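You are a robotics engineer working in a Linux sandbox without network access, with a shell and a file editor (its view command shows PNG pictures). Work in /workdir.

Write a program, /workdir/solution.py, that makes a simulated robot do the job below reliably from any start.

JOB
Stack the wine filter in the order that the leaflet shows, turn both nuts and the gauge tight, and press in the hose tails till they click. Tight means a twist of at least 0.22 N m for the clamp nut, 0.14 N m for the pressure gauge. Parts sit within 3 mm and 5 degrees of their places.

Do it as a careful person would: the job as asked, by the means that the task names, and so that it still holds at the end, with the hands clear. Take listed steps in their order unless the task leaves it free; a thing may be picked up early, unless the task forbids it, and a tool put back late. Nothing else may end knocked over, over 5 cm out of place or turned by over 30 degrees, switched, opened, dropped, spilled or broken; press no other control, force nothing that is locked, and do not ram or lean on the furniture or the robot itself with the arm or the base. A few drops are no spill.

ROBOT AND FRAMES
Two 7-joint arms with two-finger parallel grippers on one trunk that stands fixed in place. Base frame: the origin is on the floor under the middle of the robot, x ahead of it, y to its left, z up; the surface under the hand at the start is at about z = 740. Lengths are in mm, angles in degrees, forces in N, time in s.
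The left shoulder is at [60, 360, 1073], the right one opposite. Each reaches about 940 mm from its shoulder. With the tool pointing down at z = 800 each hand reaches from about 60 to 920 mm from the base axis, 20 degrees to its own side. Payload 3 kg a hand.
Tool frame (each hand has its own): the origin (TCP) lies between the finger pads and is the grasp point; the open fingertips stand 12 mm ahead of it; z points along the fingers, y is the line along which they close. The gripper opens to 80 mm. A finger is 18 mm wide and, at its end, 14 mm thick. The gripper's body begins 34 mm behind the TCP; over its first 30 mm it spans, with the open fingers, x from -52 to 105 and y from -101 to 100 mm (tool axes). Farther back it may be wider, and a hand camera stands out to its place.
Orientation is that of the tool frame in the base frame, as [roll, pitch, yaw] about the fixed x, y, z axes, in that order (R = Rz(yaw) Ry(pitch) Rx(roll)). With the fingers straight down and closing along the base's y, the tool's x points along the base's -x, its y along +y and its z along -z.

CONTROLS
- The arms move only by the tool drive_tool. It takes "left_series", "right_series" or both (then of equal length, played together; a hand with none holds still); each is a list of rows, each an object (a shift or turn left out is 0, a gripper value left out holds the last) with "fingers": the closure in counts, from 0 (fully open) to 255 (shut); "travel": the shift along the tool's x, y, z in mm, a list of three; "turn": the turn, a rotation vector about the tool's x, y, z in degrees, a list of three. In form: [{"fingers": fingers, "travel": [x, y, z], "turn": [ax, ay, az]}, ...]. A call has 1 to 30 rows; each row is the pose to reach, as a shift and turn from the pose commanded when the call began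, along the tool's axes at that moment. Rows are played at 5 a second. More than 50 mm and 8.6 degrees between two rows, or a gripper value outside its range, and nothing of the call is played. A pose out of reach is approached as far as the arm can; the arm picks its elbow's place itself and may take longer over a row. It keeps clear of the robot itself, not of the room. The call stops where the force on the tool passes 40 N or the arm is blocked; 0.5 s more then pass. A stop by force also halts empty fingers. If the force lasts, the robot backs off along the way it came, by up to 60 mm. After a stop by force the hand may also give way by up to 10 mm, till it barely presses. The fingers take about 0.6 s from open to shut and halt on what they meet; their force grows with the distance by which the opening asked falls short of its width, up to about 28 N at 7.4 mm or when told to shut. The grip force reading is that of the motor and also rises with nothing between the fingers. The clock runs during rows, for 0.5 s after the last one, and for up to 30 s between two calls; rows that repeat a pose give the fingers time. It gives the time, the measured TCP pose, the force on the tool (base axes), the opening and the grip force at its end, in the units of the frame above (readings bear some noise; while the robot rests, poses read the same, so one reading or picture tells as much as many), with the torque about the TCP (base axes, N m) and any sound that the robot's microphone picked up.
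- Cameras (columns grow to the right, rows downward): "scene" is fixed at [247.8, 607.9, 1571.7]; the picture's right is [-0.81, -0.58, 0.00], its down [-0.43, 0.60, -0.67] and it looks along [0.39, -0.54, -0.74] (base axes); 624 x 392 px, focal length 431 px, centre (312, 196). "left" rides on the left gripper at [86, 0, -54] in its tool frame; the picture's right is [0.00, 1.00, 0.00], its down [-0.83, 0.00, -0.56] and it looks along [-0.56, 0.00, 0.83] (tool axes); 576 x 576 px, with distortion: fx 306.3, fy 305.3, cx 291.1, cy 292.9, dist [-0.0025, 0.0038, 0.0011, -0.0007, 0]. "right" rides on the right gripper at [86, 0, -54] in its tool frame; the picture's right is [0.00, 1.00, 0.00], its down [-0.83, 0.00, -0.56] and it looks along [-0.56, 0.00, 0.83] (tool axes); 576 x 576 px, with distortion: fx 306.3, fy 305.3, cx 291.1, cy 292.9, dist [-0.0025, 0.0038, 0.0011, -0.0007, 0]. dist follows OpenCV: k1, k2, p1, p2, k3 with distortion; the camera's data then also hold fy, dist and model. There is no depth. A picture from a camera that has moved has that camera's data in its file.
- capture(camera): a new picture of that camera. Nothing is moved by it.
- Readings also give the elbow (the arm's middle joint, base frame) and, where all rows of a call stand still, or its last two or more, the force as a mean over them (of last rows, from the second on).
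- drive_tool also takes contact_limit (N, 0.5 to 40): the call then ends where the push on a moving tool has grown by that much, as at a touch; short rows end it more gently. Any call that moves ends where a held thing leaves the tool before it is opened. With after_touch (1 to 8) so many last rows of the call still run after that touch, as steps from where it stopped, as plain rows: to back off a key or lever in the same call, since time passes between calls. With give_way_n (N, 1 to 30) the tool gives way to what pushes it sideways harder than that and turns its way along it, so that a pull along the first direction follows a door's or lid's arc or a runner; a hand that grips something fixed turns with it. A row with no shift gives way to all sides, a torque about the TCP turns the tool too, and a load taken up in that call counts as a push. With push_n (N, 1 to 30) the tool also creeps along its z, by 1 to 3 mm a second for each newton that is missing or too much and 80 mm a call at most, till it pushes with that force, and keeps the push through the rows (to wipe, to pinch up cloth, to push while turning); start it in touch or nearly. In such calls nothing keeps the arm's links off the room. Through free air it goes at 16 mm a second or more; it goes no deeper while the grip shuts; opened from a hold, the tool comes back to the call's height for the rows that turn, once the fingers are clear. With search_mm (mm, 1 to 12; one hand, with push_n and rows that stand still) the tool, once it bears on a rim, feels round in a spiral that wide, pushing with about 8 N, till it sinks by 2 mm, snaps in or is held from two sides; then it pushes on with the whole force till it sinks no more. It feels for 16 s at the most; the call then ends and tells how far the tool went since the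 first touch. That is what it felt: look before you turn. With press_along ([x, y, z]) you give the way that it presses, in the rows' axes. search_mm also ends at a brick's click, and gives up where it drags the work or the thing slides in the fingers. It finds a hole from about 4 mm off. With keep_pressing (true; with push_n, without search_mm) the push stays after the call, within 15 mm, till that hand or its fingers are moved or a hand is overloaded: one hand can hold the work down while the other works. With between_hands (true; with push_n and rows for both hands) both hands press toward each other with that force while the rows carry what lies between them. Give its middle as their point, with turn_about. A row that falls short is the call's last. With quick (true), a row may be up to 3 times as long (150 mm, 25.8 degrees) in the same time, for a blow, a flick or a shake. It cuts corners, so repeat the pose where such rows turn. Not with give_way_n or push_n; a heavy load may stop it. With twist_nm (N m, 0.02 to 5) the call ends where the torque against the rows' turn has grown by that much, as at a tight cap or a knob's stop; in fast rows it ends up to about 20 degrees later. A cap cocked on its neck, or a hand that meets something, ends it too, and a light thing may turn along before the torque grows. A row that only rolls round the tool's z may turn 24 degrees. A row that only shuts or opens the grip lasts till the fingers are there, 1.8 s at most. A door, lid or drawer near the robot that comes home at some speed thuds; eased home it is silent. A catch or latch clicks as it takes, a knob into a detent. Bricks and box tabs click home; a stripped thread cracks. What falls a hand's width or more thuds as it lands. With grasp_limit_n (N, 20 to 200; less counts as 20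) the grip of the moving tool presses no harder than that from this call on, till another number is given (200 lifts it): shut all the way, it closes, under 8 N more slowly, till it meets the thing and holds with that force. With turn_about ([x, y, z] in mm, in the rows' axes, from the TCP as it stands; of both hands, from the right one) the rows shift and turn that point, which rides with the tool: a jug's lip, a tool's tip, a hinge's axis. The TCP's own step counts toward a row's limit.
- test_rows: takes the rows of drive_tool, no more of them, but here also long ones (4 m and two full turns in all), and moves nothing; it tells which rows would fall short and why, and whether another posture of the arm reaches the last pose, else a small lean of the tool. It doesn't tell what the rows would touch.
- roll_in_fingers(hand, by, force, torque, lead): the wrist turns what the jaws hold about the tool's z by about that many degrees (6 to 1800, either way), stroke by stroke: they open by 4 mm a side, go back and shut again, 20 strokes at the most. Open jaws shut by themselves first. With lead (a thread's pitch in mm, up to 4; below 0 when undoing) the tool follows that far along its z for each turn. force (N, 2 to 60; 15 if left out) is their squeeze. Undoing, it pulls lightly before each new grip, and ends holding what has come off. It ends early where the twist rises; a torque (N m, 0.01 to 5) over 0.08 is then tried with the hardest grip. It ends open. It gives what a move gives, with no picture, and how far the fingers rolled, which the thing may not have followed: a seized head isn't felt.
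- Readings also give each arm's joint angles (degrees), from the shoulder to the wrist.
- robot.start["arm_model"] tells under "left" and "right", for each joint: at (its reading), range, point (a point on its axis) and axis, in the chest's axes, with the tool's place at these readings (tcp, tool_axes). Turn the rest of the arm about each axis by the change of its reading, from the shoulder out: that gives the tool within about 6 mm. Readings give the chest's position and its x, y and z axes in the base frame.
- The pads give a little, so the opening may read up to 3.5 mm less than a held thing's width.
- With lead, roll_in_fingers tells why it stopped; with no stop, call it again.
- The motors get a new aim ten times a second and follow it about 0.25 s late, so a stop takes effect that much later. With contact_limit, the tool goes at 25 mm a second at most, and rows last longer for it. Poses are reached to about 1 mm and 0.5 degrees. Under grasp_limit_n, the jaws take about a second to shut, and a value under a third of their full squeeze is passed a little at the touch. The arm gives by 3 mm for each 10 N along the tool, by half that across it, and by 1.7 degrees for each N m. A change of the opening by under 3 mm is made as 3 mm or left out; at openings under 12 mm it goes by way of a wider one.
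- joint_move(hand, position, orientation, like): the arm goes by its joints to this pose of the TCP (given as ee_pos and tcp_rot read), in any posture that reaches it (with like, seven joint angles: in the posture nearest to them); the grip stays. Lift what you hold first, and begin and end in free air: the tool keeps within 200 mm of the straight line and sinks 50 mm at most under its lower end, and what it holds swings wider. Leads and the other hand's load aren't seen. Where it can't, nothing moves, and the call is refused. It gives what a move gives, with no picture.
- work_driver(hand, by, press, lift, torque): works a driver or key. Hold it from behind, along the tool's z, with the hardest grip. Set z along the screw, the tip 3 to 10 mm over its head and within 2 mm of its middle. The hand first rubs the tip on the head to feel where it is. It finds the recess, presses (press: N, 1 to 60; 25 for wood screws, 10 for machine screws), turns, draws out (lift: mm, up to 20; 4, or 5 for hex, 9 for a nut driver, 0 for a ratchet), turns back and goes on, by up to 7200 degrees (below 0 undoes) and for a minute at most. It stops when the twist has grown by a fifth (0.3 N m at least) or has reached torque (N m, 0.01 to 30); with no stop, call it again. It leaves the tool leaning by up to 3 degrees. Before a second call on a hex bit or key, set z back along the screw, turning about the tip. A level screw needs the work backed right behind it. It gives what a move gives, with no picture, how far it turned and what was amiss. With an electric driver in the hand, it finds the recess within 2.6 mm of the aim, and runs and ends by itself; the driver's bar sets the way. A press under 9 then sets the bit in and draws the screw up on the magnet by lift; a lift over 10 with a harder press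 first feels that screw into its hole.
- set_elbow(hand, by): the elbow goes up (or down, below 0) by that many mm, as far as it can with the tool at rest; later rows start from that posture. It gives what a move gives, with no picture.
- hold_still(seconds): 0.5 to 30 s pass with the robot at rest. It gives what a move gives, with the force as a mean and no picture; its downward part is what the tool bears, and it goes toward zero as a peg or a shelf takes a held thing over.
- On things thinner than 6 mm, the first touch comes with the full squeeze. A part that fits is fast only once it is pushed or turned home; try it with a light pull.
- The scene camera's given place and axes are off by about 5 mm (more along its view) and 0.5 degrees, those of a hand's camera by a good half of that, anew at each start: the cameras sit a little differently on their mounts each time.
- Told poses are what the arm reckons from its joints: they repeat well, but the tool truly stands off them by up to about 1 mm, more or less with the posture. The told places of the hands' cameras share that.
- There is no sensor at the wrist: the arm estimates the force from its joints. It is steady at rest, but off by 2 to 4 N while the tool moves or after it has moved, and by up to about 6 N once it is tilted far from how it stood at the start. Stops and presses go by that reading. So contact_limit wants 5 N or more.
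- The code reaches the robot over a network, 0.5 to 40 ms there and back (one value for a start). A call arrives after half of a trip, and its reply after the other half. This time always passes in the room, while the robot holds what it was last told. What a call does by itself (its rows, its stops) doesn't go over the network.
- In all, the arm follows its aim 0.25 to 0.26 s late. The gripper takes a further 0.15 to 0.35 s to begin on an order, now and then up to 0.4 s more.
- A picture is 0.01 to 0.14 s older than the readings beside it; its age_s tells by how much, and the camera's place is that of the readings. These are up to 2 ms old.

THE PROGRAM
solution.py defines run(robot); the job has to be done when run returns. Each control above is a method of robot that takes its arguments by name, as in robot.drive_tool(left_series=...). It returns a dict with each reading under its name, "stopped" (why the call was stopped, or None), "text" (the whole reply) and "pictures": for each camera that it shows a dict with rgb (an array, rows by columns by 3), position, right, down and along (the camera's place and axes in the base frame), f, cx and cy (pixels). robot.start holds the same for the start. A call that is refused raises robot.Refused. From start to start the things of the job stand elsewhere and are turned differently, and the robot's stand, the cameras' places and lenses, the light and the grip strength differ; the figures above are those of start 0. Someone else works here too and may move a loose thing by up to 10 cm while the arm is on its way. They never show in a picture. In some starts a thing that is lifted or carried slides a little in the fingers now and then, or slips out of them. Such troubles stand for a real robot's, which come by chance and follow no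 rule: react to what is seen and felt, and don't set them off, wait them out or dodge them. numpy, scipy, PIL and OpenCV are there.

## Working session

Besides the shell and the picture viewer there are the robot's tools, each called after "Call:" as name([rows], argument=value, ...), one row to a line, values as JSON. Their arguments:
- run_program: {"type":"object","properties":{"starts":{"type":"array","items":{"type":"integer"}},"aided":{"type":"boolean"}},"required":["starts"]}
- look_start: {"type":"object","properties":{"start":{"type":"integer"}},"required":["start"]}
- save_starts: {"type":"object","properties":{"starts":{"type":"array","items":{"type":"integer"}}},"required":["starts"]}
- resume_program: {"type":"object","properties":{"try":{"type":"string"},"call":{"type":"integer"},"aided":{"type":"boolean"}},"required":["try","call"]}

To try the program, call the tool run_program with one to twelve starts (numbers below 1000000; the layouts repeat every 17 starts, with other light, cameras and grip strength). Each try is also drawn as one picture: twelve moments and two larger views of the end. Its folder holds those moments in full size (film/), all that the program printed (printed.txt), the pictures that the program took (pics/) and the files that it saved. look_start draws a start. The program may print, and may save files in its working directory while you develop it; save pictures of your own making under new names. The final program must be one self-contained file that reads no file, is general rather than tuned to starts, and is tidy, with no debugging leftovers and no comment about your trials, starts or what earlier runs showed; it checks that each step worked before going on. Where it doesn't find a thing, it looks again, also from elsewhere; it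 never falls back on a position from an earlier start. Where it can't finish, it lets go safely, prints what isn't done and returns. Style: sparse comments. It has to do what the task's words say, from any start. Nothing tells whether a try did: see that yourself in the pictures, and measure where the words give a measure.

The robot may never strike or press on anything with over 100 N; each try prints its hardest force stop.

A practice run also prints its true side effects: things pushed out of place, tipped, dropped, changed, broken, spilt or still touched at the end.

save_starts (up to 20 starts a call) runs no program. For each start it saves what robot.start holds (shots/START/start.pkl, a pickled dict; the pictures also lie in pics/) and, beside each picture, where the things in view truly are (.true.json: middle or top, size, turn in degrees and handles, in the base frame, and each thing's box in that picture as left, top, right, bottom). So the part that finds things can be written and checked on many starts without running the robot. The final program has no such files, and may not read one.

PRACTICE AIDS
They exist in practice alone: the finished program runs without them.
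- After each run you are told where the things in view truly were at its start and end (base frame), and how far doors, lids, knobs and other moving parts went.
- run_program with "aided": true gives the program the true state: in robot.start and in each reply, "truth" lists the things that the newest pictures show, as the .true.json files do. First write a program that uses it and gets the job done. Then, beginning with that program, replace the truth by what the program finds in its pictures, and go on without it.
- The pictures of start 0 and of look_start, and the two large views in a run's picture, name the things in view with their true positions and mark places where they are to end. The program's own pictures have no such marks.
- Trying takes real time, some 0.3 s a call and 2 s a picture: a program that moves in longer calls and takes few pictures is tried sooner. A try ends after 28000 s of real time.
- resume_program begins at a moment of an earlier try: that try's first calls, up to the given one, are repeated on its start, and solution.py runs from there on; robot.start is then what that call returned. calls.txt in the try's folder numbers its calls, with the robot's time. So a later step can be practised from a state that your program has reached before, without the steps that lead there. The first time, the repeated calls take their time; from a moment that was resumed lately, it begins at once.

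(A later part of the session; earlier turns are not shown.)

```bash
cd /workdir && wc -l src/*.py dev/x_*.py && cat build.sh && cat src/a_core.py src/b_kit.py
```

```text
   241 src/a_core.py
   202 src/b_kit.py
   222 src/c_see.py
   216 src/d_world.py
   362 src/e_arm.py
   709 src/f_job.py
    93 src/z_dev.py
    28 dev/x_both.py
    27 dev/x_disc.py
    21 dev/x_drop.py
     7 dev/x_fast.py
    46 dev/x_flip.py
    22 dev/x_plate.py
    16 dev/x_t.py
  2212 total
#!/bin/bash
# ./build.sh [final | extra.py]
cd /workdir
if [ "$1" = final ]; then cat src/[a-y]_*.py | grep -v '#D$' | sed 's/^\( *\)#F /\1/' > solution.py; else cat src/[a-z]_*.py $1 > solution.py; fi
python -m py_compile solution.py && wc -l solution.py
"""Assembles the wine filter.

Every thing is known by its shape and colours. It is found by its colours in the hand cameras' pictures and then
measured by laying its edges on those in the pictures. Each part is looked at before it is gripped, measured again in
the fingers, lowered till it touches, and looked at once more in its place.
"""
import itertools
from functools import cached_property

import cv2
import numpy as np
from scipy import ndimage
from scipy.spatial.transform import Rotation

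TABLE = 740.0
UP = np.array([0.0, 0.0, 1.0])


# ---------------------------------------------------------------- geometry

def norm(v):
    return np.sqrt(np.square(v).sum(-1))


def unit(v):
    return v / (norm(v)[..., None] + 1e-12)


def turn(vec):
    return cv2.Rodrigues(np.radians(np.asarray(vec, float)))[0]


def turn_of(R):
    return Rotation.from_matrix(R[:3, :3]).as_rotvec(degrees=True)


def pose(p=(0, 0, 0), R=None):
    T = np.eye(4)
    T[:3, 3] = p
    if R is not None:
        T[:3, :3] = R
    return T


def flat(p, yaw=0.0):
    return pose(p, turn([0, 0, yaw]))


def inv(T):
    return pose(-T[:3, :3].T @ T[:3, 3], T[:3, :3].T)


def carry(T, P):
    return np.asarray(P, float) @ T[:3, :3].T + T[:3, 3]


def shifted(T, d):
    return pose(T[:3, 3] + d, T[:3, :3])


def nudged(T, x, about=None):
    """T shifted by x[:3] and turned by x[3:], both along the outer frame's axes."""
    about = T[:3, 3] if about is None else about
    R = turn(x[3:6])
    return pose(about + x[:3] + R @ (T[:3, 3] - about), R @ T[:3, :3])


def heading(v):
    return np.degrees(np.arctan2(v[1], v[0]))


def way(angle):
    return np.array([np.cos(np.radians(angle)), np.sin(np.radians(angle)), 0.0])


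def wrap(angle, period=360.0):
    return (angle + period / 2) % period - period / 2


def between(a, b):
    return np.degrees(np.arccos(np.clip((unit(a) * unit(b)).sum(-1), -1, 1)))


def square_to(v, axis):
    return unit(v - (v * axis).sum(-1, keepdims=True) * axis)


def apart(a, b):
    return np.hypot(a[0] - b[0], a[1] - b[1])


def aligning(a, b):
    return turn(unit(np.cross(a, b) + [1e-9, 0, 0]) * between(a, b))


def lattice(*axes):
    return np.stack(np.meshgrid(*axes, indexing="ij"), -1).reshape(-1, len(axes))


def first_good(tries, merit, enough):
    """The first of the tries that is good enough, or else the best."""
    made = []
    for result in tries:
        made.append(result)
        if merit(result) > enough:
            break
    return max(made, key=merit)


# ---------------------------------------------------------------- shapes

# Bounds of log brightness, red over green and yellow over blue, all against the table top.
PAINTS = {
    "table": ((-0.9, 0.3), (-0.035, 0.04), (-0.055, 0.08)),
    "white": ((-0.35, 0.8), (-0.09, 0.02), (-0.22, -0.06)),
    "grey": ((-0.6, 0.7), (-0.11, 0.0), (-0.27, -0.08)),
    "steel": ((-1.3, 0.8), (-0.13, 0.03), (-0.3, -0.055)),
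    "slate": ((-1.0, -0.33), (-0.14, -0.02), (-0.32, -0.11)),
    "black": ((-4.0, -0.85), (-0.25, 0.15), (-0.45, 0.12)),
    "hole": ((-4.0, -0.5), (-1.0, 1.0), (-1.5, 2.0)),
    "blue": ((-2.0, 0.1), (-0.85, -0.22), (-1.5, -0.5)),
    "yellow": ((-1.6, 0.2), (0.04, 0.33), (0.8, 2.3)),
    "brown": ((-1.4, -0.1), (0.19, 0.42), (0.26, 0.7)),
    "brass": ((-2.2, 0.3), (0.06, 0.5), (0.35, 2.3)),
    "red": ((-2.2, 0.0), (0.5, 1.8), (0.05, 1.0)),
    "green": ((-2.2, 0.0), (-1.4, -0.3), (-0.25, 0.5)),
}
PAINT_NUMBER = {name: i for i, name in enumerate(PAINTS)}


class Prism:
    """An upright solid; side gives the distance from its outline."""

    def __init__(self, side, lo, hi, paint):
        self.side, self.lo, self.hi, self.paint = side, np.array(lo, float), np.array(hi, float), paint

    def distance(self, X):
        side = self.side(X[:, 0], X[:, 1])
        cap = np.maximum(self.lo[2] - X[:, 2], X[:, 2] - self.hi[2])
        return np.minimum(np.maximum(side, cap), 0) + np.hypot(np.maximum(side, 0), np.maximum(cap, 0))


def cylinder(r, z0, z1, paint, at=(0, 0)):
    return Prism(lambda x, y: np.hypot(x - at[0], y - at[1]) - r,
                 (at[0] - r, at[1] - r, z0), (at[0] + r, at[1] + r, z1), paint)


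def block(xs, ys, zs, paint="grey"):
    def side(x, y):
        x, y = np.maximum(xs[0] - x, x - xs[1]), np.maximum(ys[0] - y, y - ys[1])
        return np.minimum(np.maximum(x, y), 0) + np.hypot(np.maximum(x, 0), np.maximum(y, 0))
    return Prism(side, *zip(xs, ys, zs), paint)


class Shape:
    """The solids, coloured spots and edges of a thing, in its own frame."""

    def __init__(self, *solids):
        self.solids, self.spots, self.curves, self.flanks = list(solids), [], [], []
        self.sides_seen = {}

    def curve(self, P, tangent, weight=1.0, dark=False):
        self.curves.append(np.c_[P, tangent, np.full(len(P), weight), np.full(len(P), dark)])

    def ring(self, r, z, at=(0, 0), n=40, **how):
        a = np.arange(n) * 2 * np.pi / n
        self.curve(np.c_[at[0] + r * np.cos(a), at[1] + r * np.sin(a), np.full(n, z)],
                   np.c_[-np.sin(a), np.cos(a), np.zeros(n)], **how)

    def line(self, a, b, n=24, **how):
        a, b = np.array(a, float), np.array(b, float)
        self.curve(a + np.linspace(0.06, 0.94, n)[:, None] * (b - a), np.tile(unit(b - a), (n, 1)), **how)

    def rectangle(self, xs, ys, z, **how):
        for x, y in zip(xs, ys):
            self.line((x, ys[0], z), (x, ys[1], z), **how)
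            self.line((xs[0], y, z), (xs[1], y, z), **how)

    def flank(self, r, z0, z1, at=(0, 0), weight=1.0):
        self.flanks.append((r, np.linspace(z0, z1, int(4 + (z1 - z0) ** 0.65))[1:-1], np.array(at, float), weight))

    def finish(self, step):
        """Spreads points over the surface, step apart."""
        self.lo = np.min([solid.lo for solid in self.solids], axis=0)
        self.hi = np.max([solid.hi for solid in self.solids], axis=0)
        self.middle = (self.lo + self.hi) / 2
        self.radius = norm(self.hi - self.lo) / 2
        found = []
        for solid in self.solids:
            counts = np.maximum(np.round((solid.hi - solid.lo) / step), 1).astype(int)
            X = lattice(*(lo + (hi - lo) * (np.arange(n + 2) - 0.5) / n for lo, hi, n in zip(solid.lo, solid.hi, counts)))
            d = solid.distance(X)
            X, d = X[(d > 0) & (d < step)], d[(d > 0) & (d < step)]
            normal = unit(np.stack([solid.distance(X + 0.01 * e) - d for e in np.eye(3)], 1))
            X = X - d[:, None] * normal
            found.append(np.c_[X, normal, np.full(len(X), PAINT_NUMBER[solid.paint])][self.distance(X + normal) > 0.3])
        found = np.vstack(found)
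        self.points, self.normals, self.paints = found[:, :3], found[:, 3:6], found[:, 6].astype(int)
        for spot in self.spots:
            self.paints[spot.distance(self.points) < 0.01] = PAINT_NUMBER[spot.paint]
        return self

    def distance(self, X):
        return np.min([solid.distance(X) for solid in self.solids], axis=0)

    def hides(self, P, eye, margin=-0.25):
        span, to = norm(eye - P), unit(eye - P)
        gone, hidden, live = np.full(len(P), 0.6), np.zeros(len(P), bool), np.arange(len(P))
        for step in range(40):
            if not len(live):
                break
            d = self.distance(P[live] + to[live] * gone[live, None])
            hidden[live[d < margin]] = True
            gone[live] += np.maximum(d - margin, 0.6 + 0.08 * step)
            live = live[(d >= margin) & (gone[live] < span[live] - 20)]
        return hidden

    def side_seen(self, eye):
        """The surface points that an eye sees, with weights that also give the lesser colours a say."""
        key = tuple(np.round(unit(eye - self.middle) * 5))
        if key not in self.sides_seen:
            facing = (unit(eye - self.points) * self.normals).sum(1)
            seen = np.flatnonzero(facing > 0.15)
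            seen = seen[~self.hides(self.points[seen], eye)]
            area = np.bincount(self.paints[seen], facing[seen])
            self.sides_seen[key] = seen, facing[seen] / np.sqrt(area[self.paints[seen]] + 3)
        return self.sides_seen[key]

    def edges(self, eye):
        rows = list(self.curves)
        for r, zs, at, weight in self.flanks:
            to = eye[:2] - at
            spread = np.arccos(min(1.0, r / (np.hypot(*to) + 1e-9)))
            for a in np.arctan2(to[1], to[0]) + np.array([-spread, spread]):
                row = np.tile([at[0] + r * np.cos(a), at[1] + r * np.sin(a), 0, 0, 0, 1, weight * (spread > 0.3), 0],
                              (len(zs), 1))
                row[:, 2] = zs
                rows.append(row)
        return np.vstack(rows)


# ---------------------------------------------------------------- the kit

ROD_SPAN, ROD_TOP = 65.0, 139.0
DECK, FIRST_TOP, PORT_TOP = 17.3, 31.8, 30.7
DECK_X, DECK_Y = (-89.5, 44.7), (-94.0, 94.0)
PORTS = {"red tail": (-65.0, 52.0), "green tail": (-65.0, -52.0)}
WAIST, TIP, ON_EDGE = 29.0, 12.0, 90
FACE_ANGLE = np.degrees(np.arcsin((WAIST - TIP) / ROD_SPAN))
PITCH, PLATE, RECESS, RECESS_RADIUS, GROOVES = 15.0, 14.8, 4.5, 24.5, (7.47, 13.5, 19.5)
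HEAD, BOSS, SPACER, SPIGOT, STEM = 14.3, 25.7, 15.8, 11.3, 9.0
TRAY_X, TRAY_Y, TRAY_TOP = (-120.5, 120.5), (-105.8, 105.8), 5.0
POSTS, POST_TOP = ((-86.5, -70), (-86.5, 0), (-86.5, 70), (-23.5, -35), (-23.5, 35)), 17.0
SOCKETS, SOCKET_TOP = ((96.8, -75), (96.8, 0), (96.8, 75)), 21.3


def lozenge(z0, z1, paint, bore=0.0, across=False):
    s, c = np.sin(np.radians(FACE_ANGLE)), np.cos(np.radians(FACE_ANGLE))

    def side(x, y):
        x, y = (np.abs(y), np.abs(x)) if across else (np.abs(x), np.abs(y))
        along, rho = x * c - y * s, np.hypot(x, y)
        d = np.where(along < 0, rho - WAIST, np.where(along > ROD_SPAN * c, np.hypot(x - ROD_SPAN, y) - TIP,
                                                      x * s + y * c - WAIST))
        return np.maximum(d, bore - rho) if bore else d
    half = (WAIST, ROD_SPAN + TIP) if across else (ROD_SPAN + TIP, WAIST)
    return Prism(side, (-half[0], -half[1], z0), (*half, z1), paint)


def turned_shape(*sections):
    shape = Shape()
    for r, z0, z1, paint, weight in sections:
        shape.solids.append(cylinder(r, z0, z1, paint))
        shape.flank(r, z0, z1, weight=weight)
    return shape


def disc_shape(paint):
    shape = Shape(cylinder(23.5, 0, 4.5, paint))
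    shape.ring(23.5, 4.3, n=64)
    shape.ring(23.5, 0.2, n=64, weight=1.2)
    return shape.finish(4)


def plate_shape(paint, head=False):
    top = HEAD if head else PLATE
    if head:
        shape = Shape(lozenge(0, top, paint), cylinder(11.9, 0, BOSS, paint))
        shape.spots.append(cylinder(5.3, BOSS - 1, BOSS, "hole"))
        shape.ring(11.9, BOSS, n=30)
        shape.ring(5.3, BOSS, n=20)
        shape.flank(11.9, top, BOSS)
    else:
        shape = Shape(lozenge(0, top - RECESS, paint), lozenge(top - RECESS, top, paint, RECESS_RADIUS))
        shape.ring(RECESS_RADIUS, top, weight=0.5)
        for r in GROOVES:
            shape.ring(r, top - RECESS + 0.3, n=30, dark=True)
    a = np.radians(np.r_[np.array([0.3, 0.9]) * FACE_ANGLE, np.full(12, FACE_ANGLE), np.linspace(26, 83, 5)])
    u = np.r_[0, 0, np.linspace(0.04, 0.96, 12), np.ones(5)]
    r = WAIST + u * (TIP - WAIST)
    for z, weight in ((top, 1.0), (0.2, 0.6)):
        for mirror in lattice((1, -1), (1, -1), (1,)):
            shape.curve(np.c_[u * ROD_SPAN + r * np.sin(a), r * np.cos(a), np.full(len(a), z)] * mirror,
                        np.c_[np.cos(a), -np.sin(a), np.zeros(len(a))] * mirror, weight)
        for x in (-ROD_SPAN, ROD_SPAN):
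            shape.ring(4.45, z, (x, 0), 16)
    return shape.finish(5)


def spacer_shape():
    shape = turned_shape((11, 0, SPACER, "white", 1))
    shape.spots.append(cylinder(4.3, 0, SPACER, "hole"))
    for z in (0.65, SPACER - 0.2):
        shape.ring(11, z)
        shape.ring(4.55, z, n=24)
    return shape.finish(2.2)


def nut_shape():
    shape = turned_shape((8.4, 0, 8.5, "brass", 1), (16, 8.5, 20, "black", 0.5))
    shape.spots.append(cylinder(4.5, 0, 20, "hole"))
    shape.ring(16, 19.8, weight=0.6)
    shape.ring(16, 8.8, weight=0.6)
    shape.ring(4.8, 20, n=24)
    shape.ring(8.4, 0, n=24)
    shape.ring(4.3, 0, n=16)
    return shape.finish(3)


def gauge_shape():
    shape = turned_shape((4.65, 0, STEM, "brass", 1), (8, STEM, 19, "brass", 0.4), (19.85, 19, 39, "black", 1))
    shape.spots.append(cylinder(18, 38, 39, "white"))
    shape.ring(19.85, 19.6, n=48)
    shape.ring(19.85, 37.9, n=48, weight=0.6)
    shape.ring(17.55, 39.2, n=48)
    shape.ring(3.7, 0, n=12)
    return shape.finish(3.5)


def tail_shape(paint):
    shape = turned_shape((5.6, 0, SPIGOT, "steel", 1), (10.8, SPIGOT, 29, paint, 1), (4.8, 29, 50, "steel", 0.7))
    shape.ring(10.8, SPIGOT + 0.4, weight=0.7)
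    shape.ring(10.8, 28.5)
    shape.ring(4.9, 0, n=14)
    shape.ring(4.25, 50, n=28)
    for z in (29, 36, 43):
        shape.ring(5.45, z, n=20, weight=0.45)
    return shape.finish(2.5)


def base_shape():
    shape = Shape(block(DECK_X, DECK_Y, (0, DECK)), lozenge(DECK, FIRST_TOP - RECESS, "grey", across=True),
                  lozenge(DECK, FIRST_TOP, "grey", RECESS_RADIUS, across=True))
    shape.rectangle(DECK_X, DECK_Y, DECK + 0.3, weight=0.5)
    for r in GROOVES:
        shape.ring(r, FIRST_TOP - RECESS + 0.3, n=30, dark=True)
    for paint, port, y in zip(("red", "green"), PORTS.values(), (ROD_SPAN, -ROD_SPAN)):
        shape.solids += [cylinder(11.85, DECK, PORT_TOP, "steel", port), cylinder(4, DECK, ROD_TOP, "steel", (0, y))]
        shape.spots.append(cylinder(17.5, DECK - 1, DECK + 0.3, paint, port))
        shape.ring(17.75, DECK + 0.3, port)
        shape.ring(11.85, PORT_TOP - 0.4, port, 30, weight=0.5)
        shape.ring(5.9, PORT_TOP - 0.4, port, 20, weight=0.5)
        shape.flank(3.95, FIRST_TOP + 3, ROD_TOP - 2, (0, y), 0.6)
    return shape.finish(6)


def tray_shape():
    shape = Shape(block(TRAY_X, TRAY_Y, (0, TRAY_TOP), "slate"), *(cylinder(15, 0, POST_TOP, "slate", p) for p in POSTS))
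    shape.rectangle(TRAY_X, TRAY_Y, TRAY_TOP, n=40)
    for p in SOCKETS:
        shape.solids.append(cylinder(11.75, 0, SOCKET_TOP, "slate", p))
        shape.ring(11.75, SOCKET_TOP, p, 20, weight=0.5)
        shape.ring(5.7, SOCKET_TOP, p, 20)
    return shape.finish(10)


class Kind:
    """A sort of part: its shape, its main colour and that patch's radius, the slopes of its axis at which it can
    rest, and the width and height at which it is gripped."""

    def __init__(self, name, count, shape, paints, patch, rests, width=0, grip=0):
        self.name, self.count, self.shape, self.paints, self.patch = name, count, shape, paints.split(), patch
        self.rests, self.width, self.grip = rests, width, grip
        self.family = name.split()[-1]
        self.flat = self.family in ("disc", "plate")
        widest = [solid for solid in shape.solids if solid.hi[0] == shape.hi[0]]
        self.core = (widest[0].lo[2] + widest[-1].hi[2]) / 2

    def height(self, slope):
        """How high its middle is over what it touches."""
        down, across = way(slope)[:2]
        if self.family == "plate" and slope == ON_EDGE:
            return WAIST
        return max(solid.hi[0] * across + (self.shape.middle[2] - z) * down
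                   for solid in self.shape.solids for z in (solid.lo[2], solid.hi[2]))

    def yaws(self, slope, step, plate_step):
        """The distinct ways that it can point at this slope."""
        if self.family == "plate":
            return np.arange(0, 360 if slope else 180, plate_step)
        return np.arange(0, 360, step) if slope % 180 else [0]

    def end_for_end(self, T):
        return T @ pose(2 * self.core * UP, turn([180, 0, 0]))

    def resting(self, spot, slope, yaw):
        spin = 90 - FACE_ANGLE if self.family == "plate" and slope == ON_EDGE else 0
        R = turn([0, 0, yaw]) @ turn([0, slope, 0]) @ turn([0, 0, spin])
        return pose(spot + self.height(slope) * UP - R @ self.shape.middle, R)


KINDS = {kind.name: kind for kind in (
    *(Kind(f"{c} disc", n, disc_shape(c), c, 23, [0], 47, 7) for c, n in (("white", 2), ("black", 1), ("brown", 2))),
    *(Kind(f"{c} plate", 2, plate_shape(c), c, 29, [0], 58, 14.5) for c in ("blue", "yellow")),
    Kind("head plate", 1, plate_shape("grey", head=True), "grey", 29, [0], 58, 14.5),
    Kind("spacer", 2, spacer_shape(), "white", 11, [0, 90], 22, 15),
    Kind("nut", 2, nut_shape(), "black brass", 16, [0, 48, 90, 180], 33, 17),
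    Kind("gauge", 1, gauge_shape(), "black white", 20, [0, 51, 90, 180], 40, 32),
    *(Kind(f"{c} tail", 1, tail_shape(c), c, 10, [90, 0], 21.6, 26) for c in ("red", "green")))}
BASE, TRAY = base_shape(), tray_shape()
RODS = Shape(*(solid for solid in BASE.solids if solid.hi[2] == ROD_TOP))
TRAY_KIND = Kind("tray", 1, TRAY, "slate", 100, [0])

# The leaflet's x runs up the page and its y to the page's left, from the middle of its lower edge.
LEAFLET = Shape(block((0, 297), (-210, 210), (-4, 0), "steel"))
LEAFLET.rectangle((0, 297), (-210, 210), 0, n=40)
LEAFLET.finish(15)
LEAFLET_STANCE = pose((0, 0, 4), turn([0, -60, 0]))
LEAFLET_STAND = Shape(block((0, 190), (-205, 205), (0, 2)), block((100, 185), (-125, 125), (0, 170))).finish(50)

FINGER = Shape(block((-9, 9), (0, 14), (-8, 12)), block((-10, 10), (5, 19), (-18, -8)),
               block((-11, 11), (10, 26), (-34, -18))).finish(4)
PALM = Shape(block((-20, 20), (-101, 101), (-112, -34)), block((-52, -32), (-16, 16), (-83, -46)),
             block((75, 104), (-12, 12), (-76, -48)), block((100, 112), (-12, 12), (-85, -60)),
             block((20, 55), (-6, 6), (-102, -80)), block((55, 85), (-6, 6), (-90, -68)),
             block((-32, 32), (-95, 105), (-150, -112)), cylinder(46, -260, -112, "grey")).finish(7)
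MOUNT = pose((86, 0, -54), turn([0, -34.15, 0]) @ turn([0, 0, 90]))


def hand_parts(tool, opening):
    return [(FINGER, tool @ flat((0, s * opening / 2, 0), 90 - 90 * s)) for s in (1, -1)] + [(PALM, tool)]
```

```bash
cd /workdir && cat src/e_arm.py
```

```text
# ---------------------------------------------------------------- the arms

DOWN = np.diag([-1.0, 1.0, -1.0])
UPPER_ARM, FOREARM, WRIST_OFFSET, WRIST_BACK = 326.6, 392.8, 88.0, 207.0
CRUISE, STAND_OFF = TABLE + 215, 115.0


class Setback(Exception):
    """A step went wrong in a way that a fresh look and a new try may mend."""


class Impasse(Exception):
    """No further try would help."""


def upright(yaw, tilt=0.0):
    """The tool pointing down, then tilted about its closing axis; a tilt above 0 raises the camera."""
    return turn([0, 0, yaw]) @ turn([0, tilt, 0]) @ DOWN


def closure(opening):
    return int(round(255 * (1 - np.clip(opening, 0, 80) / 80)))


def lean_and_yaw(T):
    lean = aligning(-UP, T[:3, 2])
    return turn_of(lean), heading(-(lean.T @ T[:3, 0]))


class Arm:
    def __init__(self, robot, side, readings):
        self.robot, self.side, self.readings = robot, side, readings
        self.sign = 1 if side == "left" else -1
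        self.shoulder = np.array([60.0, 360.0 * self.sign, 1073.0])
        self.rest = pose((400, 520 * self.sign, 1060), upright(0))
        self.camera, self.heard, self.shunned, self.way_out = Camera(), "", [], None

    @property
    def T(self):
        R = Rotation.from_euler("xyz", self.read("tcp_rot"), degrees=True).as_matrix()
        return pose(self.read("ee_pos"), R)

    @property
    def opening(self):
        return self.read("gripper_width")

    @property
    def lowest(self):
        """The height of the fingertips."""
        return carry(self.T, lattice((-9, 9), np.array([-1, 1]) * (self.opening / 2 + 7), [12]))[:, 2].min()

    def read(self, name):
        return self.readings[f"{self.side}_{name}"]

    def call(self, control, **arguments):
        try:
            reply = getattr(self.robot, control)(**arguments)
        except self.robot.Refused as refusal:
            raise Setback(f"{control} was refused: {refusal}")
        self.readings.update(reply)
        self.heard += str(reply.get("heard", ""))
        trace(self, control, arguments, reply)  #D
        return reply

    def look(self):
        picture = self.call("capture", camera=self.side)["pictures"][self.side]
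        return View(picture, self.T, self.opening, self.camera)

    def posture(self, T):
        """With the elbow high: the wrist's centre, the elbow, the bend of the wrist and the roll from mid range."""
        z = T[..., :3, 2]
        back = T[..., :3, 3] - WRIST_BACK * z
        forearm = back - self.shoulder - 300 * UP
        for _ in range(3):
            out = square_to(forearm, z)
            wrist = back - WRIST_OFFSET * out
            span, line = norm(wrist - self.shoulder)[..., None], unit(wrist - self.shoulder)
            along, high = (UPPER_ARM ** 2 - FOREARM ** 2 + span ** 2) / (2 * span), square_to(UP, line)
            elbow = self.shoulder + along * line + np.sqrt(np.maximum(UPPER_ARM ** 2 - along ** 2, 0)) * high
            forearm = unit(wrist - elbow)
            forearm = forearm - 0.215 * square_to(high, forearm)
        roll = heading([-(out * T[..., :3, i]).sum(-1) for i in (0, 1)])
        return wrist, elbow, between(forearm, z), wrap(roll + 45 * self.sign)

    def strain(self, T):
        """How awkward poses are; infinite where out of reach."""
        wrist, _, bend, roll = self.posture(T)
        span, reach = norm(wrist - self.shoulder), np.interp(bend, (20, 35), (725, 716))
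        fits = (280 < span) & (span < reach) & (abs(roll) < 155) & (8 < bend) & (bend < 150)
        cost = 6 * np.exp((span - 716) / 8) + 6 * np.exp((abs(roll) - 155) / 8) + 8 * np.exp((8 - bend) / 7) + abs(roll) / 90
        return np.where(fits, cost, np.inf)[()]

    def distaste(self, T):
        """A cost for poses like those that have gone wrong before."""
        return sum(60 * np.exp(-norm(turn_of(inv(other) @ T)) / 15) for other in self.shunned if apart(T[:3, 3], other[:3, 3]) < 100)

    def sweep(self, start, goal):
        """Poses from start to goal, a row apart, that roll the hand the way round that its joint allows."""
        (lean0, yaw0), (lean1, yaw1) = lean_and_yaw(start), lean_and_yaw(goal)
        swing = wrap(yaw1 - yaw0)
        if abs(swing) > 25:
            roll = self.sign * (self.read("joint angles")[6] + 45)
            likely = self.posture(goal)[3] - roll + wrap(heading(goal[:3, 3] - self.shoulder) - heading(start[:3, 3] - self.shoulder))
            swing = likely + wrap(swing - likely)
        shift = goal[:3, 3] - start[:3, 3]
        count = int(max(norm(shift) / 47, np.hypot(swing, 1.3 * norm(lean1 - lean0)) / 8)) + 1
        while True:
            poses = [pose(start[:3, 3] + u * shift, turn(lean0 + u * (lean1 - lean0)) @ upright(yaw0 + u * swing))
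                     for u in np.linspace(0, 1, count + 1)]
            if all(norm(turn_of(inv(a) @ b)) < 8.3 for a, b in zip(poses, poses[1:])):
                return poses[1:]
            count += 1

    def rows(self, start, poses):
        steps = [inv(start) @ T for T in poses]
        return [{"travel": step[:3, 3].tolist(), "turn": turn_of(step).tolist()} for step in steps]

    def drive(self, poses, opening=None, **how):
        """Plays the poses, from where the tool is; returns why it was stopped, if it was."""
        start = self.T
        while poses:
            count = next((i for i, T in enumerate(poses[:30]) if norm(turn_of(inv(start) @ T)) > 170), 30)
            rows = self.rows(start, poses[:count])
            if opening is not None:
                rows[0]["fingers"] = closure(opening)
            stopped = self.call("drive_tool", **{f"{self.side}_series": rows}, **how)["stopped"]
            if stopped:
                return stopped
            start, poses = poses[:count][-1], poses[count:]

    def path(self, *goals):
        poses = [self.T]
        for goal in goals:
            poses += self.sweep(poses[-1], goal)
        return poses[1:]

    def is_at(self, goal):
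        miss = inv(goal) @ self.T
        return norm(miss[:3, 3]) < 6 and norm(turn_of(miss)) < 3

    def move(self, *goals, wait=0, **how):
        stopped = self.drive(self.path(*goals) + [goals[-1]] * wait, **how)
        if stopped:
            raise Setback(f"the {self.side} arm was stopped: {stopped}")

    def shift(self, d, wait=0):
        self.move(shifted(self.T, d), wait=wait)

    def lower(self, depth, limit, slow_first=0.0, slow_last=6.0, up=UP):
        """Goes down till it touches, slowly at both ends of the way; returns why it was stopped, if it was."""
        depths = [0.0]
        while depths[-1] < depth:
            spare = depth - slow_last - depths[-1] if depths[-1] >= slow_first else 0
            depths.append(min(depths[-1] + np.clip(spare, 1.6, 40), depth))
        return self.drive([shifted(self.T, -d * up) for d in depths[1:]], contact_limit=limit)

    def home_in(self, goal, point=(0, 0, 0)):
        """Brings a point of the tool down to within 2.5 mm over its place at the goal, taking out what the
        joints' friction leaves over."""
        self.move(shifted(goal, 8 * UP), wait=1)
        for height in (5, 2.5, 1, 0, 2, 0.5, 0):
            self.shift((carry(goal, point) + height * UP - carry(self.T, point)) * (0.7, 0.7, 1), wait=1)
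            if height < 3 and apart(carry(goal, point), carry(self.T, point)) < 0.3:
                break

    def grip(self, opening, slowly=False):
        steps = np.arange(self.opening, opening, -3.5)[1:] if slowly else []
        self.call("drive_tool", **{f"{self.side}_series": [{"fingers": closure(width)} for width in (*steps, opening)]})

    @property
    def twisted(self):
        return abs(self.read("joint angles")[2]) > 45

    def untwist(self):
        """Goes to the rest pose by the joints, into the plain posture with the elbow high."""
        like = [-self.sign * heading(self.rest[:3, 3] - self.shoulder), -30, 0, 140, 0, 70, self.sign * self.posture(self.rest)[3] - 45]
        self.call("joint_move", hand=self.side, position=self.rest[:3, 3].tolist(), like=[float(angle) for angle in like],
                  orientation=Rotation.from_matrix(self.rest[:3, :3]).as_euler("xyz", degrees=True).tolist())

    def can_reach(self, *goals):
        poses = self.path(*goals)
        poses = poses[::-(len(poses) // 30 + 1)][::-1]
        return "every row is in reach" in self.call("test_rows", **{f"{self.side}_series": self.rows(self.T, poses)})["text"]


# ---------------------------------------------------------------- planning

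TILTS = (0, -10, 10, -20, 20, -30, 30, -37, 37, -45, 45, -49, 49, -53, 53, -60, 60)
HAND_MARGINS = np.r_[np.tile(np.interp(FINGER.points[:, 2], (-18, 8), (2, 0.5)), 2), np.interp(PALM.points[:, 2], (-160, -110), (10, 2))]


def crowding(arm, T, opening, obstacles):
    """How near the arm comes to things at this pose; infinite if it would touch one."""
    wrist, elbow = arm.posture(T)[:2]
    joints = np.r_[np.linspace(wrist, elbow, 7)[:4], [(wrist + T[:3, 3] - WRIST_BACK * T[:3, 2]) / 2]]
    points = np.vstack([carry(at, shape.points) for shape, at in hand_parts(T, opening)] + [joints])
    margins = np.r_[HAND_MARGINS, np.full(len(joints), 78.0)]
    spares = [(points[:, 2] - margins)[2 * len(FINGER.points):].min() - TABLE]
    for shape, at in obstacles:
        middle = carry(at, shape.middle)
        if norm(middle - T[:3, 3]) < shape.radius + 420:
            near = np.flatnonzero(((points - middle) ** 2).sum(1) < (shape.radius + margins + 15) ** 2)
            if len(near):
                spares.append((shape.distance(carry(inv(at), points[near])) - margins[near]).min())
        if min(spares) < 0:
            return np.inf
    return 10 * np.exp(-np.array(spares) / 3.5).sum()


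def cheapest(options, *extras, under=np.inf):
    """The best of (cost, item) pairs when each extra(item), which is dear to work out, is added to the cost."""
    best = (under, None)
    for cost, item in sorted(options, key=lambda option: option[0]):
        if cost >= best[0]:
            break
        for extra in extras:
            cost += extra(item) if cost < best[0] else 0
        if cost < best[0]:
            best = (cost, item)
    return best


def easiest(grips, under=np.inf):
    return cheapest([(grip.cost, grip) for grip in grips], lambda grip: grip.strain, lambda grip: grip.crowding, under=under)


class Goal:
    """Where a part is to be let go: its pose, the height over that from which it is lowered, the turns about its
    axis that will do, and how far the tool may slant."""

    def __init__(self, T, hover, yaws, slant, obstacles):
        self.poses = np.array([T @ flat((0, 0, 0), yaw) for yaw in yaws])
        self.T, self.hover, self.slant, self.obstacles, self.known = T, hover, slant, obstacles, {}

    def placing(self, arm, held, width):
        """The cost and the tool's pose of the best way to bring a part here that is held like this."""
        if len(self.poses) > 2:
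            held = held @ flat((0, 0, 0), heading(held[1, :2]) - 90 if abs(held[1, 2]) < 0.7 else heading(held[2, :2]))
        key = (arm, *np.round(held[:3, :3].ravel() * 12), *np.round(held[:3, 3] / 2))
            T = self.poses @ inv(held)
            tips = lattice((-9, 9), (-width / 2 - 14, width / 2 + 14), [12]) @ T[:, 2, :3].T + T[:, 2, 3]
            T = T[(between(T[:, :3, 2], -UP) <= self.slant) & (tips.min(0) > TABLE)]
            outlook = between(T[:, :3, 2], -UP) / 8 + 2 + 2 * T[:, 0, 0] + 25 * np.maximum(-T[:, 2, 0] - 0.3, 0)
            costs = arm.strain(T) + arm.strain(pose(self.hover * UP) @ T) / 2 + outlook
            self.known[key] = cheapest(zip(costs, T), arm.distaste, lambda T: crowding(arm, T, width + 8, self.obstacles),
                                       lambda T: crowding(arm, shifted(T, 16 * UP), width + 8, self.obstacles) / 4)

    def plan(self, choices, under=np.inf):
        """The cheapest of these grips to bring a part here in: cost, grip and the tool's pose here."""
        def placed(grip):
            return self.placing(grip.arm, grip.held(grip.T, grip.thing.T), grip.width)

        cost, grip = cheapest([(grip.cost, grip) for grip in choices],
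                              lambda grip: grip.strain, lambda grip: placed(grip)[0], lambda grip: grip.crowding, under=under)
        return cost, grip, grip and placed(grip)[1]


class Grip:
    """An arm's way to take a part. The hold is a spot on the part, its width there and the height of what is under
    the fingertips. The tool may stand higher, skew to the part, short of the spot, or aside with the jaws wide.
    With a shove, the open jaws roll the part along by that much, or the shut ones drag it."""

    def __init__(self, arm, thing, obstacles, hold, yaw, tilt, lift, gap, skew=0, short=0, aside=0, shove=None):
        self.arm, self.thing, self.obstacles, (self.spot, self.width, self.under) = arm, thing, obstacles, hold
        self.yaw, self.tilt, self.lift, self.gap = yaw, tilt, lift, gap
        self.skew, self.short, self.aside, self.shove = skew, short, aside, shove
        self.cost = abs(tilt) / 8 + 1.8 * lift + 9 - gap + abs(skew) / 2 + short + 8 * abs(aside)
        self.cost += 6 * (self.width != thing.kind.width)
        self.T = self.opening = self.away = None

    def aim(self, thing):
        """Sets the tool's pose and its opening for the part as it has been measured."""
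        yaw = self.yaw + self.skew + wrap(thing.heading - self.thing.heading, 180) * self.thing.points
        R, p = upright(yaw, self.tilt), carry(thing.T, self.spot)
        sides = (carry(thing.T, thing.kind.shape.points) - p) @ R[:, 1] if self.skew else (-self.width / 2, self.width / 2)
        needed = np.ptp(sides) + 2 * self.gap
        self.opening = 80 if self.aside else min(needed, 80)
        p = p + R[:, 1] * (max(sides) + min(sides) + self.aside * (80 - needed)) / 2 + self.short * np.sign(self.tilt) * way(yaw)
        p[2] = max(p[2], self.under + 1.2 + 12 * abs(R[2, 2]) + 9 * abs(R[2, 0])) + self.lift
        self.T = pose(p, R)

    def held(self, tool, T):
        """The part's pose in the tool's frame once the fingers have pushed it straight and to their middle."""
        held = inv(tool) @ T
        axis = held[:3, 2]
        straight = aligning(axis, axis * ((1, 0, 1) if abs(axis[1]) < 0.6 else (0, 1, 0) if abs(axis[1]) > 0.9 else 1)) @ held[:3, :3]
        return pose(carry(held, self.spot) * (1, 0, 1) - straight @ self.spot, straight)

    @cached_property
    def strain(self):
        self.aim(self.thing)
        rolls = self.shove is not None and self.width
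        return self.arm.strain(self.T) + self.arm.distaste(self.T) + (self.grazing() if rolls else 0)

    def grazing(self):
        """A cost that is high if the finger behind the part would hardly catch it."""
        fingers = np.vstack([carry(at, shape.points) for shape, at in hand_parts(self.T, self.opening)[:2]])
        ahead = (fingers - self.thing.middle) @ unit(self.shove)
        swept = (fingers - np.outer(ahead, unit(self.shove)))[ahead < 0]
        caught = (self.thing.kind.shape.distance(carry(inv(self.thing.T), swept)) < 0).sum()
        return 300 / caught if caught > 5 else np.inf

    @cached_property
    def crowding(self):
        """How near other things are to the hand, whether it comes from above or along its fingers."""
        poses = [self.T] + ([] if self.shove is None else [shifted(self.T, u * self.shove) for u in (0.5, 1)])

        def worst(shifts, opening):
            return max(crowding(self.arm, shifted(T, d), opening, self.obstacles) for T in poses for d in shifts)

        there = worst([0], self.opening)
        if there == np.inf:
            return np.inf
        coming, self.away = cheapest([(0, UP), (3, -self.T[:3, 2])], lambda away: worst(np.outer((30, 65, STAND_OFF), away), self.opening))
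        return coming + max(there, worst([0], self.width - 2))


def grips(world, arms, thing, obstacles, rough=False):
    """The grips that hold a part well, or else those that only serve to shift it from an awkward place."""
    kind, slope, floor = thing.kind, thing.slope, world.floor(thing.middle, thing.kind)
    every_way, lengthwise = np.arange(0, 360, 15), thing.heading + np.array([0, 180])
    hold, fits = ((0, 0, kind.grip), kind.width, floor), [(0, 9), (0, 4), (4.5, 7), (4.5, 4)]
    if kind.family == "disc":
        under = TABLE + TRAY_TOP if floor == TABLE + POST_TOP else floor
        ways = [((*hold[:2], under), lattice(every_way, TILTS[:5]), fits[:2])] * (not rough)
    elif kind.family == "plate" and slope > 135:
        ways = [(((x, 0, kind.core), 33, floor), lattice(lengthwise, TILTS[9:]), fits[:2]) for x in (-62, 62)] * rough
    elif kind.family == "plate":
        ways = [(hold, lattice(np.add.outer(lengthwise, (-FACE_ANGLE, FACE_ANGLE)).ravel(), TILTS[:7]), fits),
                (((0, 0, BOSS), 23.8, floor + HEAD), lattice(every_way, TILTS[:5]), fits[:2] * (kind.name == "head plate"))] * (not rough)
    elif not rough:
        angles = lattice(lengthwise if thing.points else every_way, TILTS).tolist()
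        ways = [(hold, angles + [(lengthwise[0], slope), (lengthwise[1], -slope)] * int(5 < slope < 45), fits)]
    elif thing.points:
        offsets, ahead = lattice((0, -12, 12, -24, 24), (0, 6), (0, -1, 1)), way(thing.heading) @ thing.T[:3, :3]
        length = kind.shape.points @ ahead
        by_the_ends = UP * (length.max() + length.min()) / 2 / ahead[2], np.ptp(length), floor
        ways = [(((0, 0, kind.core), *hold[1:]), lattice(lengthwise, TILTS), [(*fit, *offset) for fit in fits[1::2] for offset in offsets]),
                (by_the_ends, lattice(lengthwise + 90, TILTS), fits)]
    else:
        ways = [(hold, lattice(every_way, TILTS), [(*fit, 0, 0, aside) for fit in fits[1::2] for aside in (-1, 1)])]
    return [Grip(arm, thing, obstacles, hold, *angle, *fit)
            for hold, angles, fits in ways for angle in angles for fit in fits for arm in arms]


def shoves(world, arms, thing, obstacles, shove):
    """The ways to roll a round part that lies on its side."""
    hold = (0, 0, thing.kind.core), thing.kind.width, world.floor(thing.middle, thing.kind)
    ways = lattice((thing.heading, thing.heading + 180), TILTS, (1, 5), [4], (0, -18, 18, -36, 36, -45, 45), (0, 6, 12), (0, -1, 1))
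    return [Grip(arm, thing, obstacles, hold, *how, shove) for how in ways for arm in arms]


def drags(arms, thing, obstacles, shove):
    """The ways to draw a flat part along with the shut fingertips on its top."""
    points = carry(thing.T, thing.kind.shape.points)
    hold = (0, 0, thing.kind.core), 0, points[apart(points.T, thing.middle) < 12, 2].max()
    return [Grip(arm, thing, obstacles, hold, *angle, 0, 0, shove=shove)
            for angle in lattice(np.arange(0, 360, 15), TILTS[:5]) for arm in arms]
```

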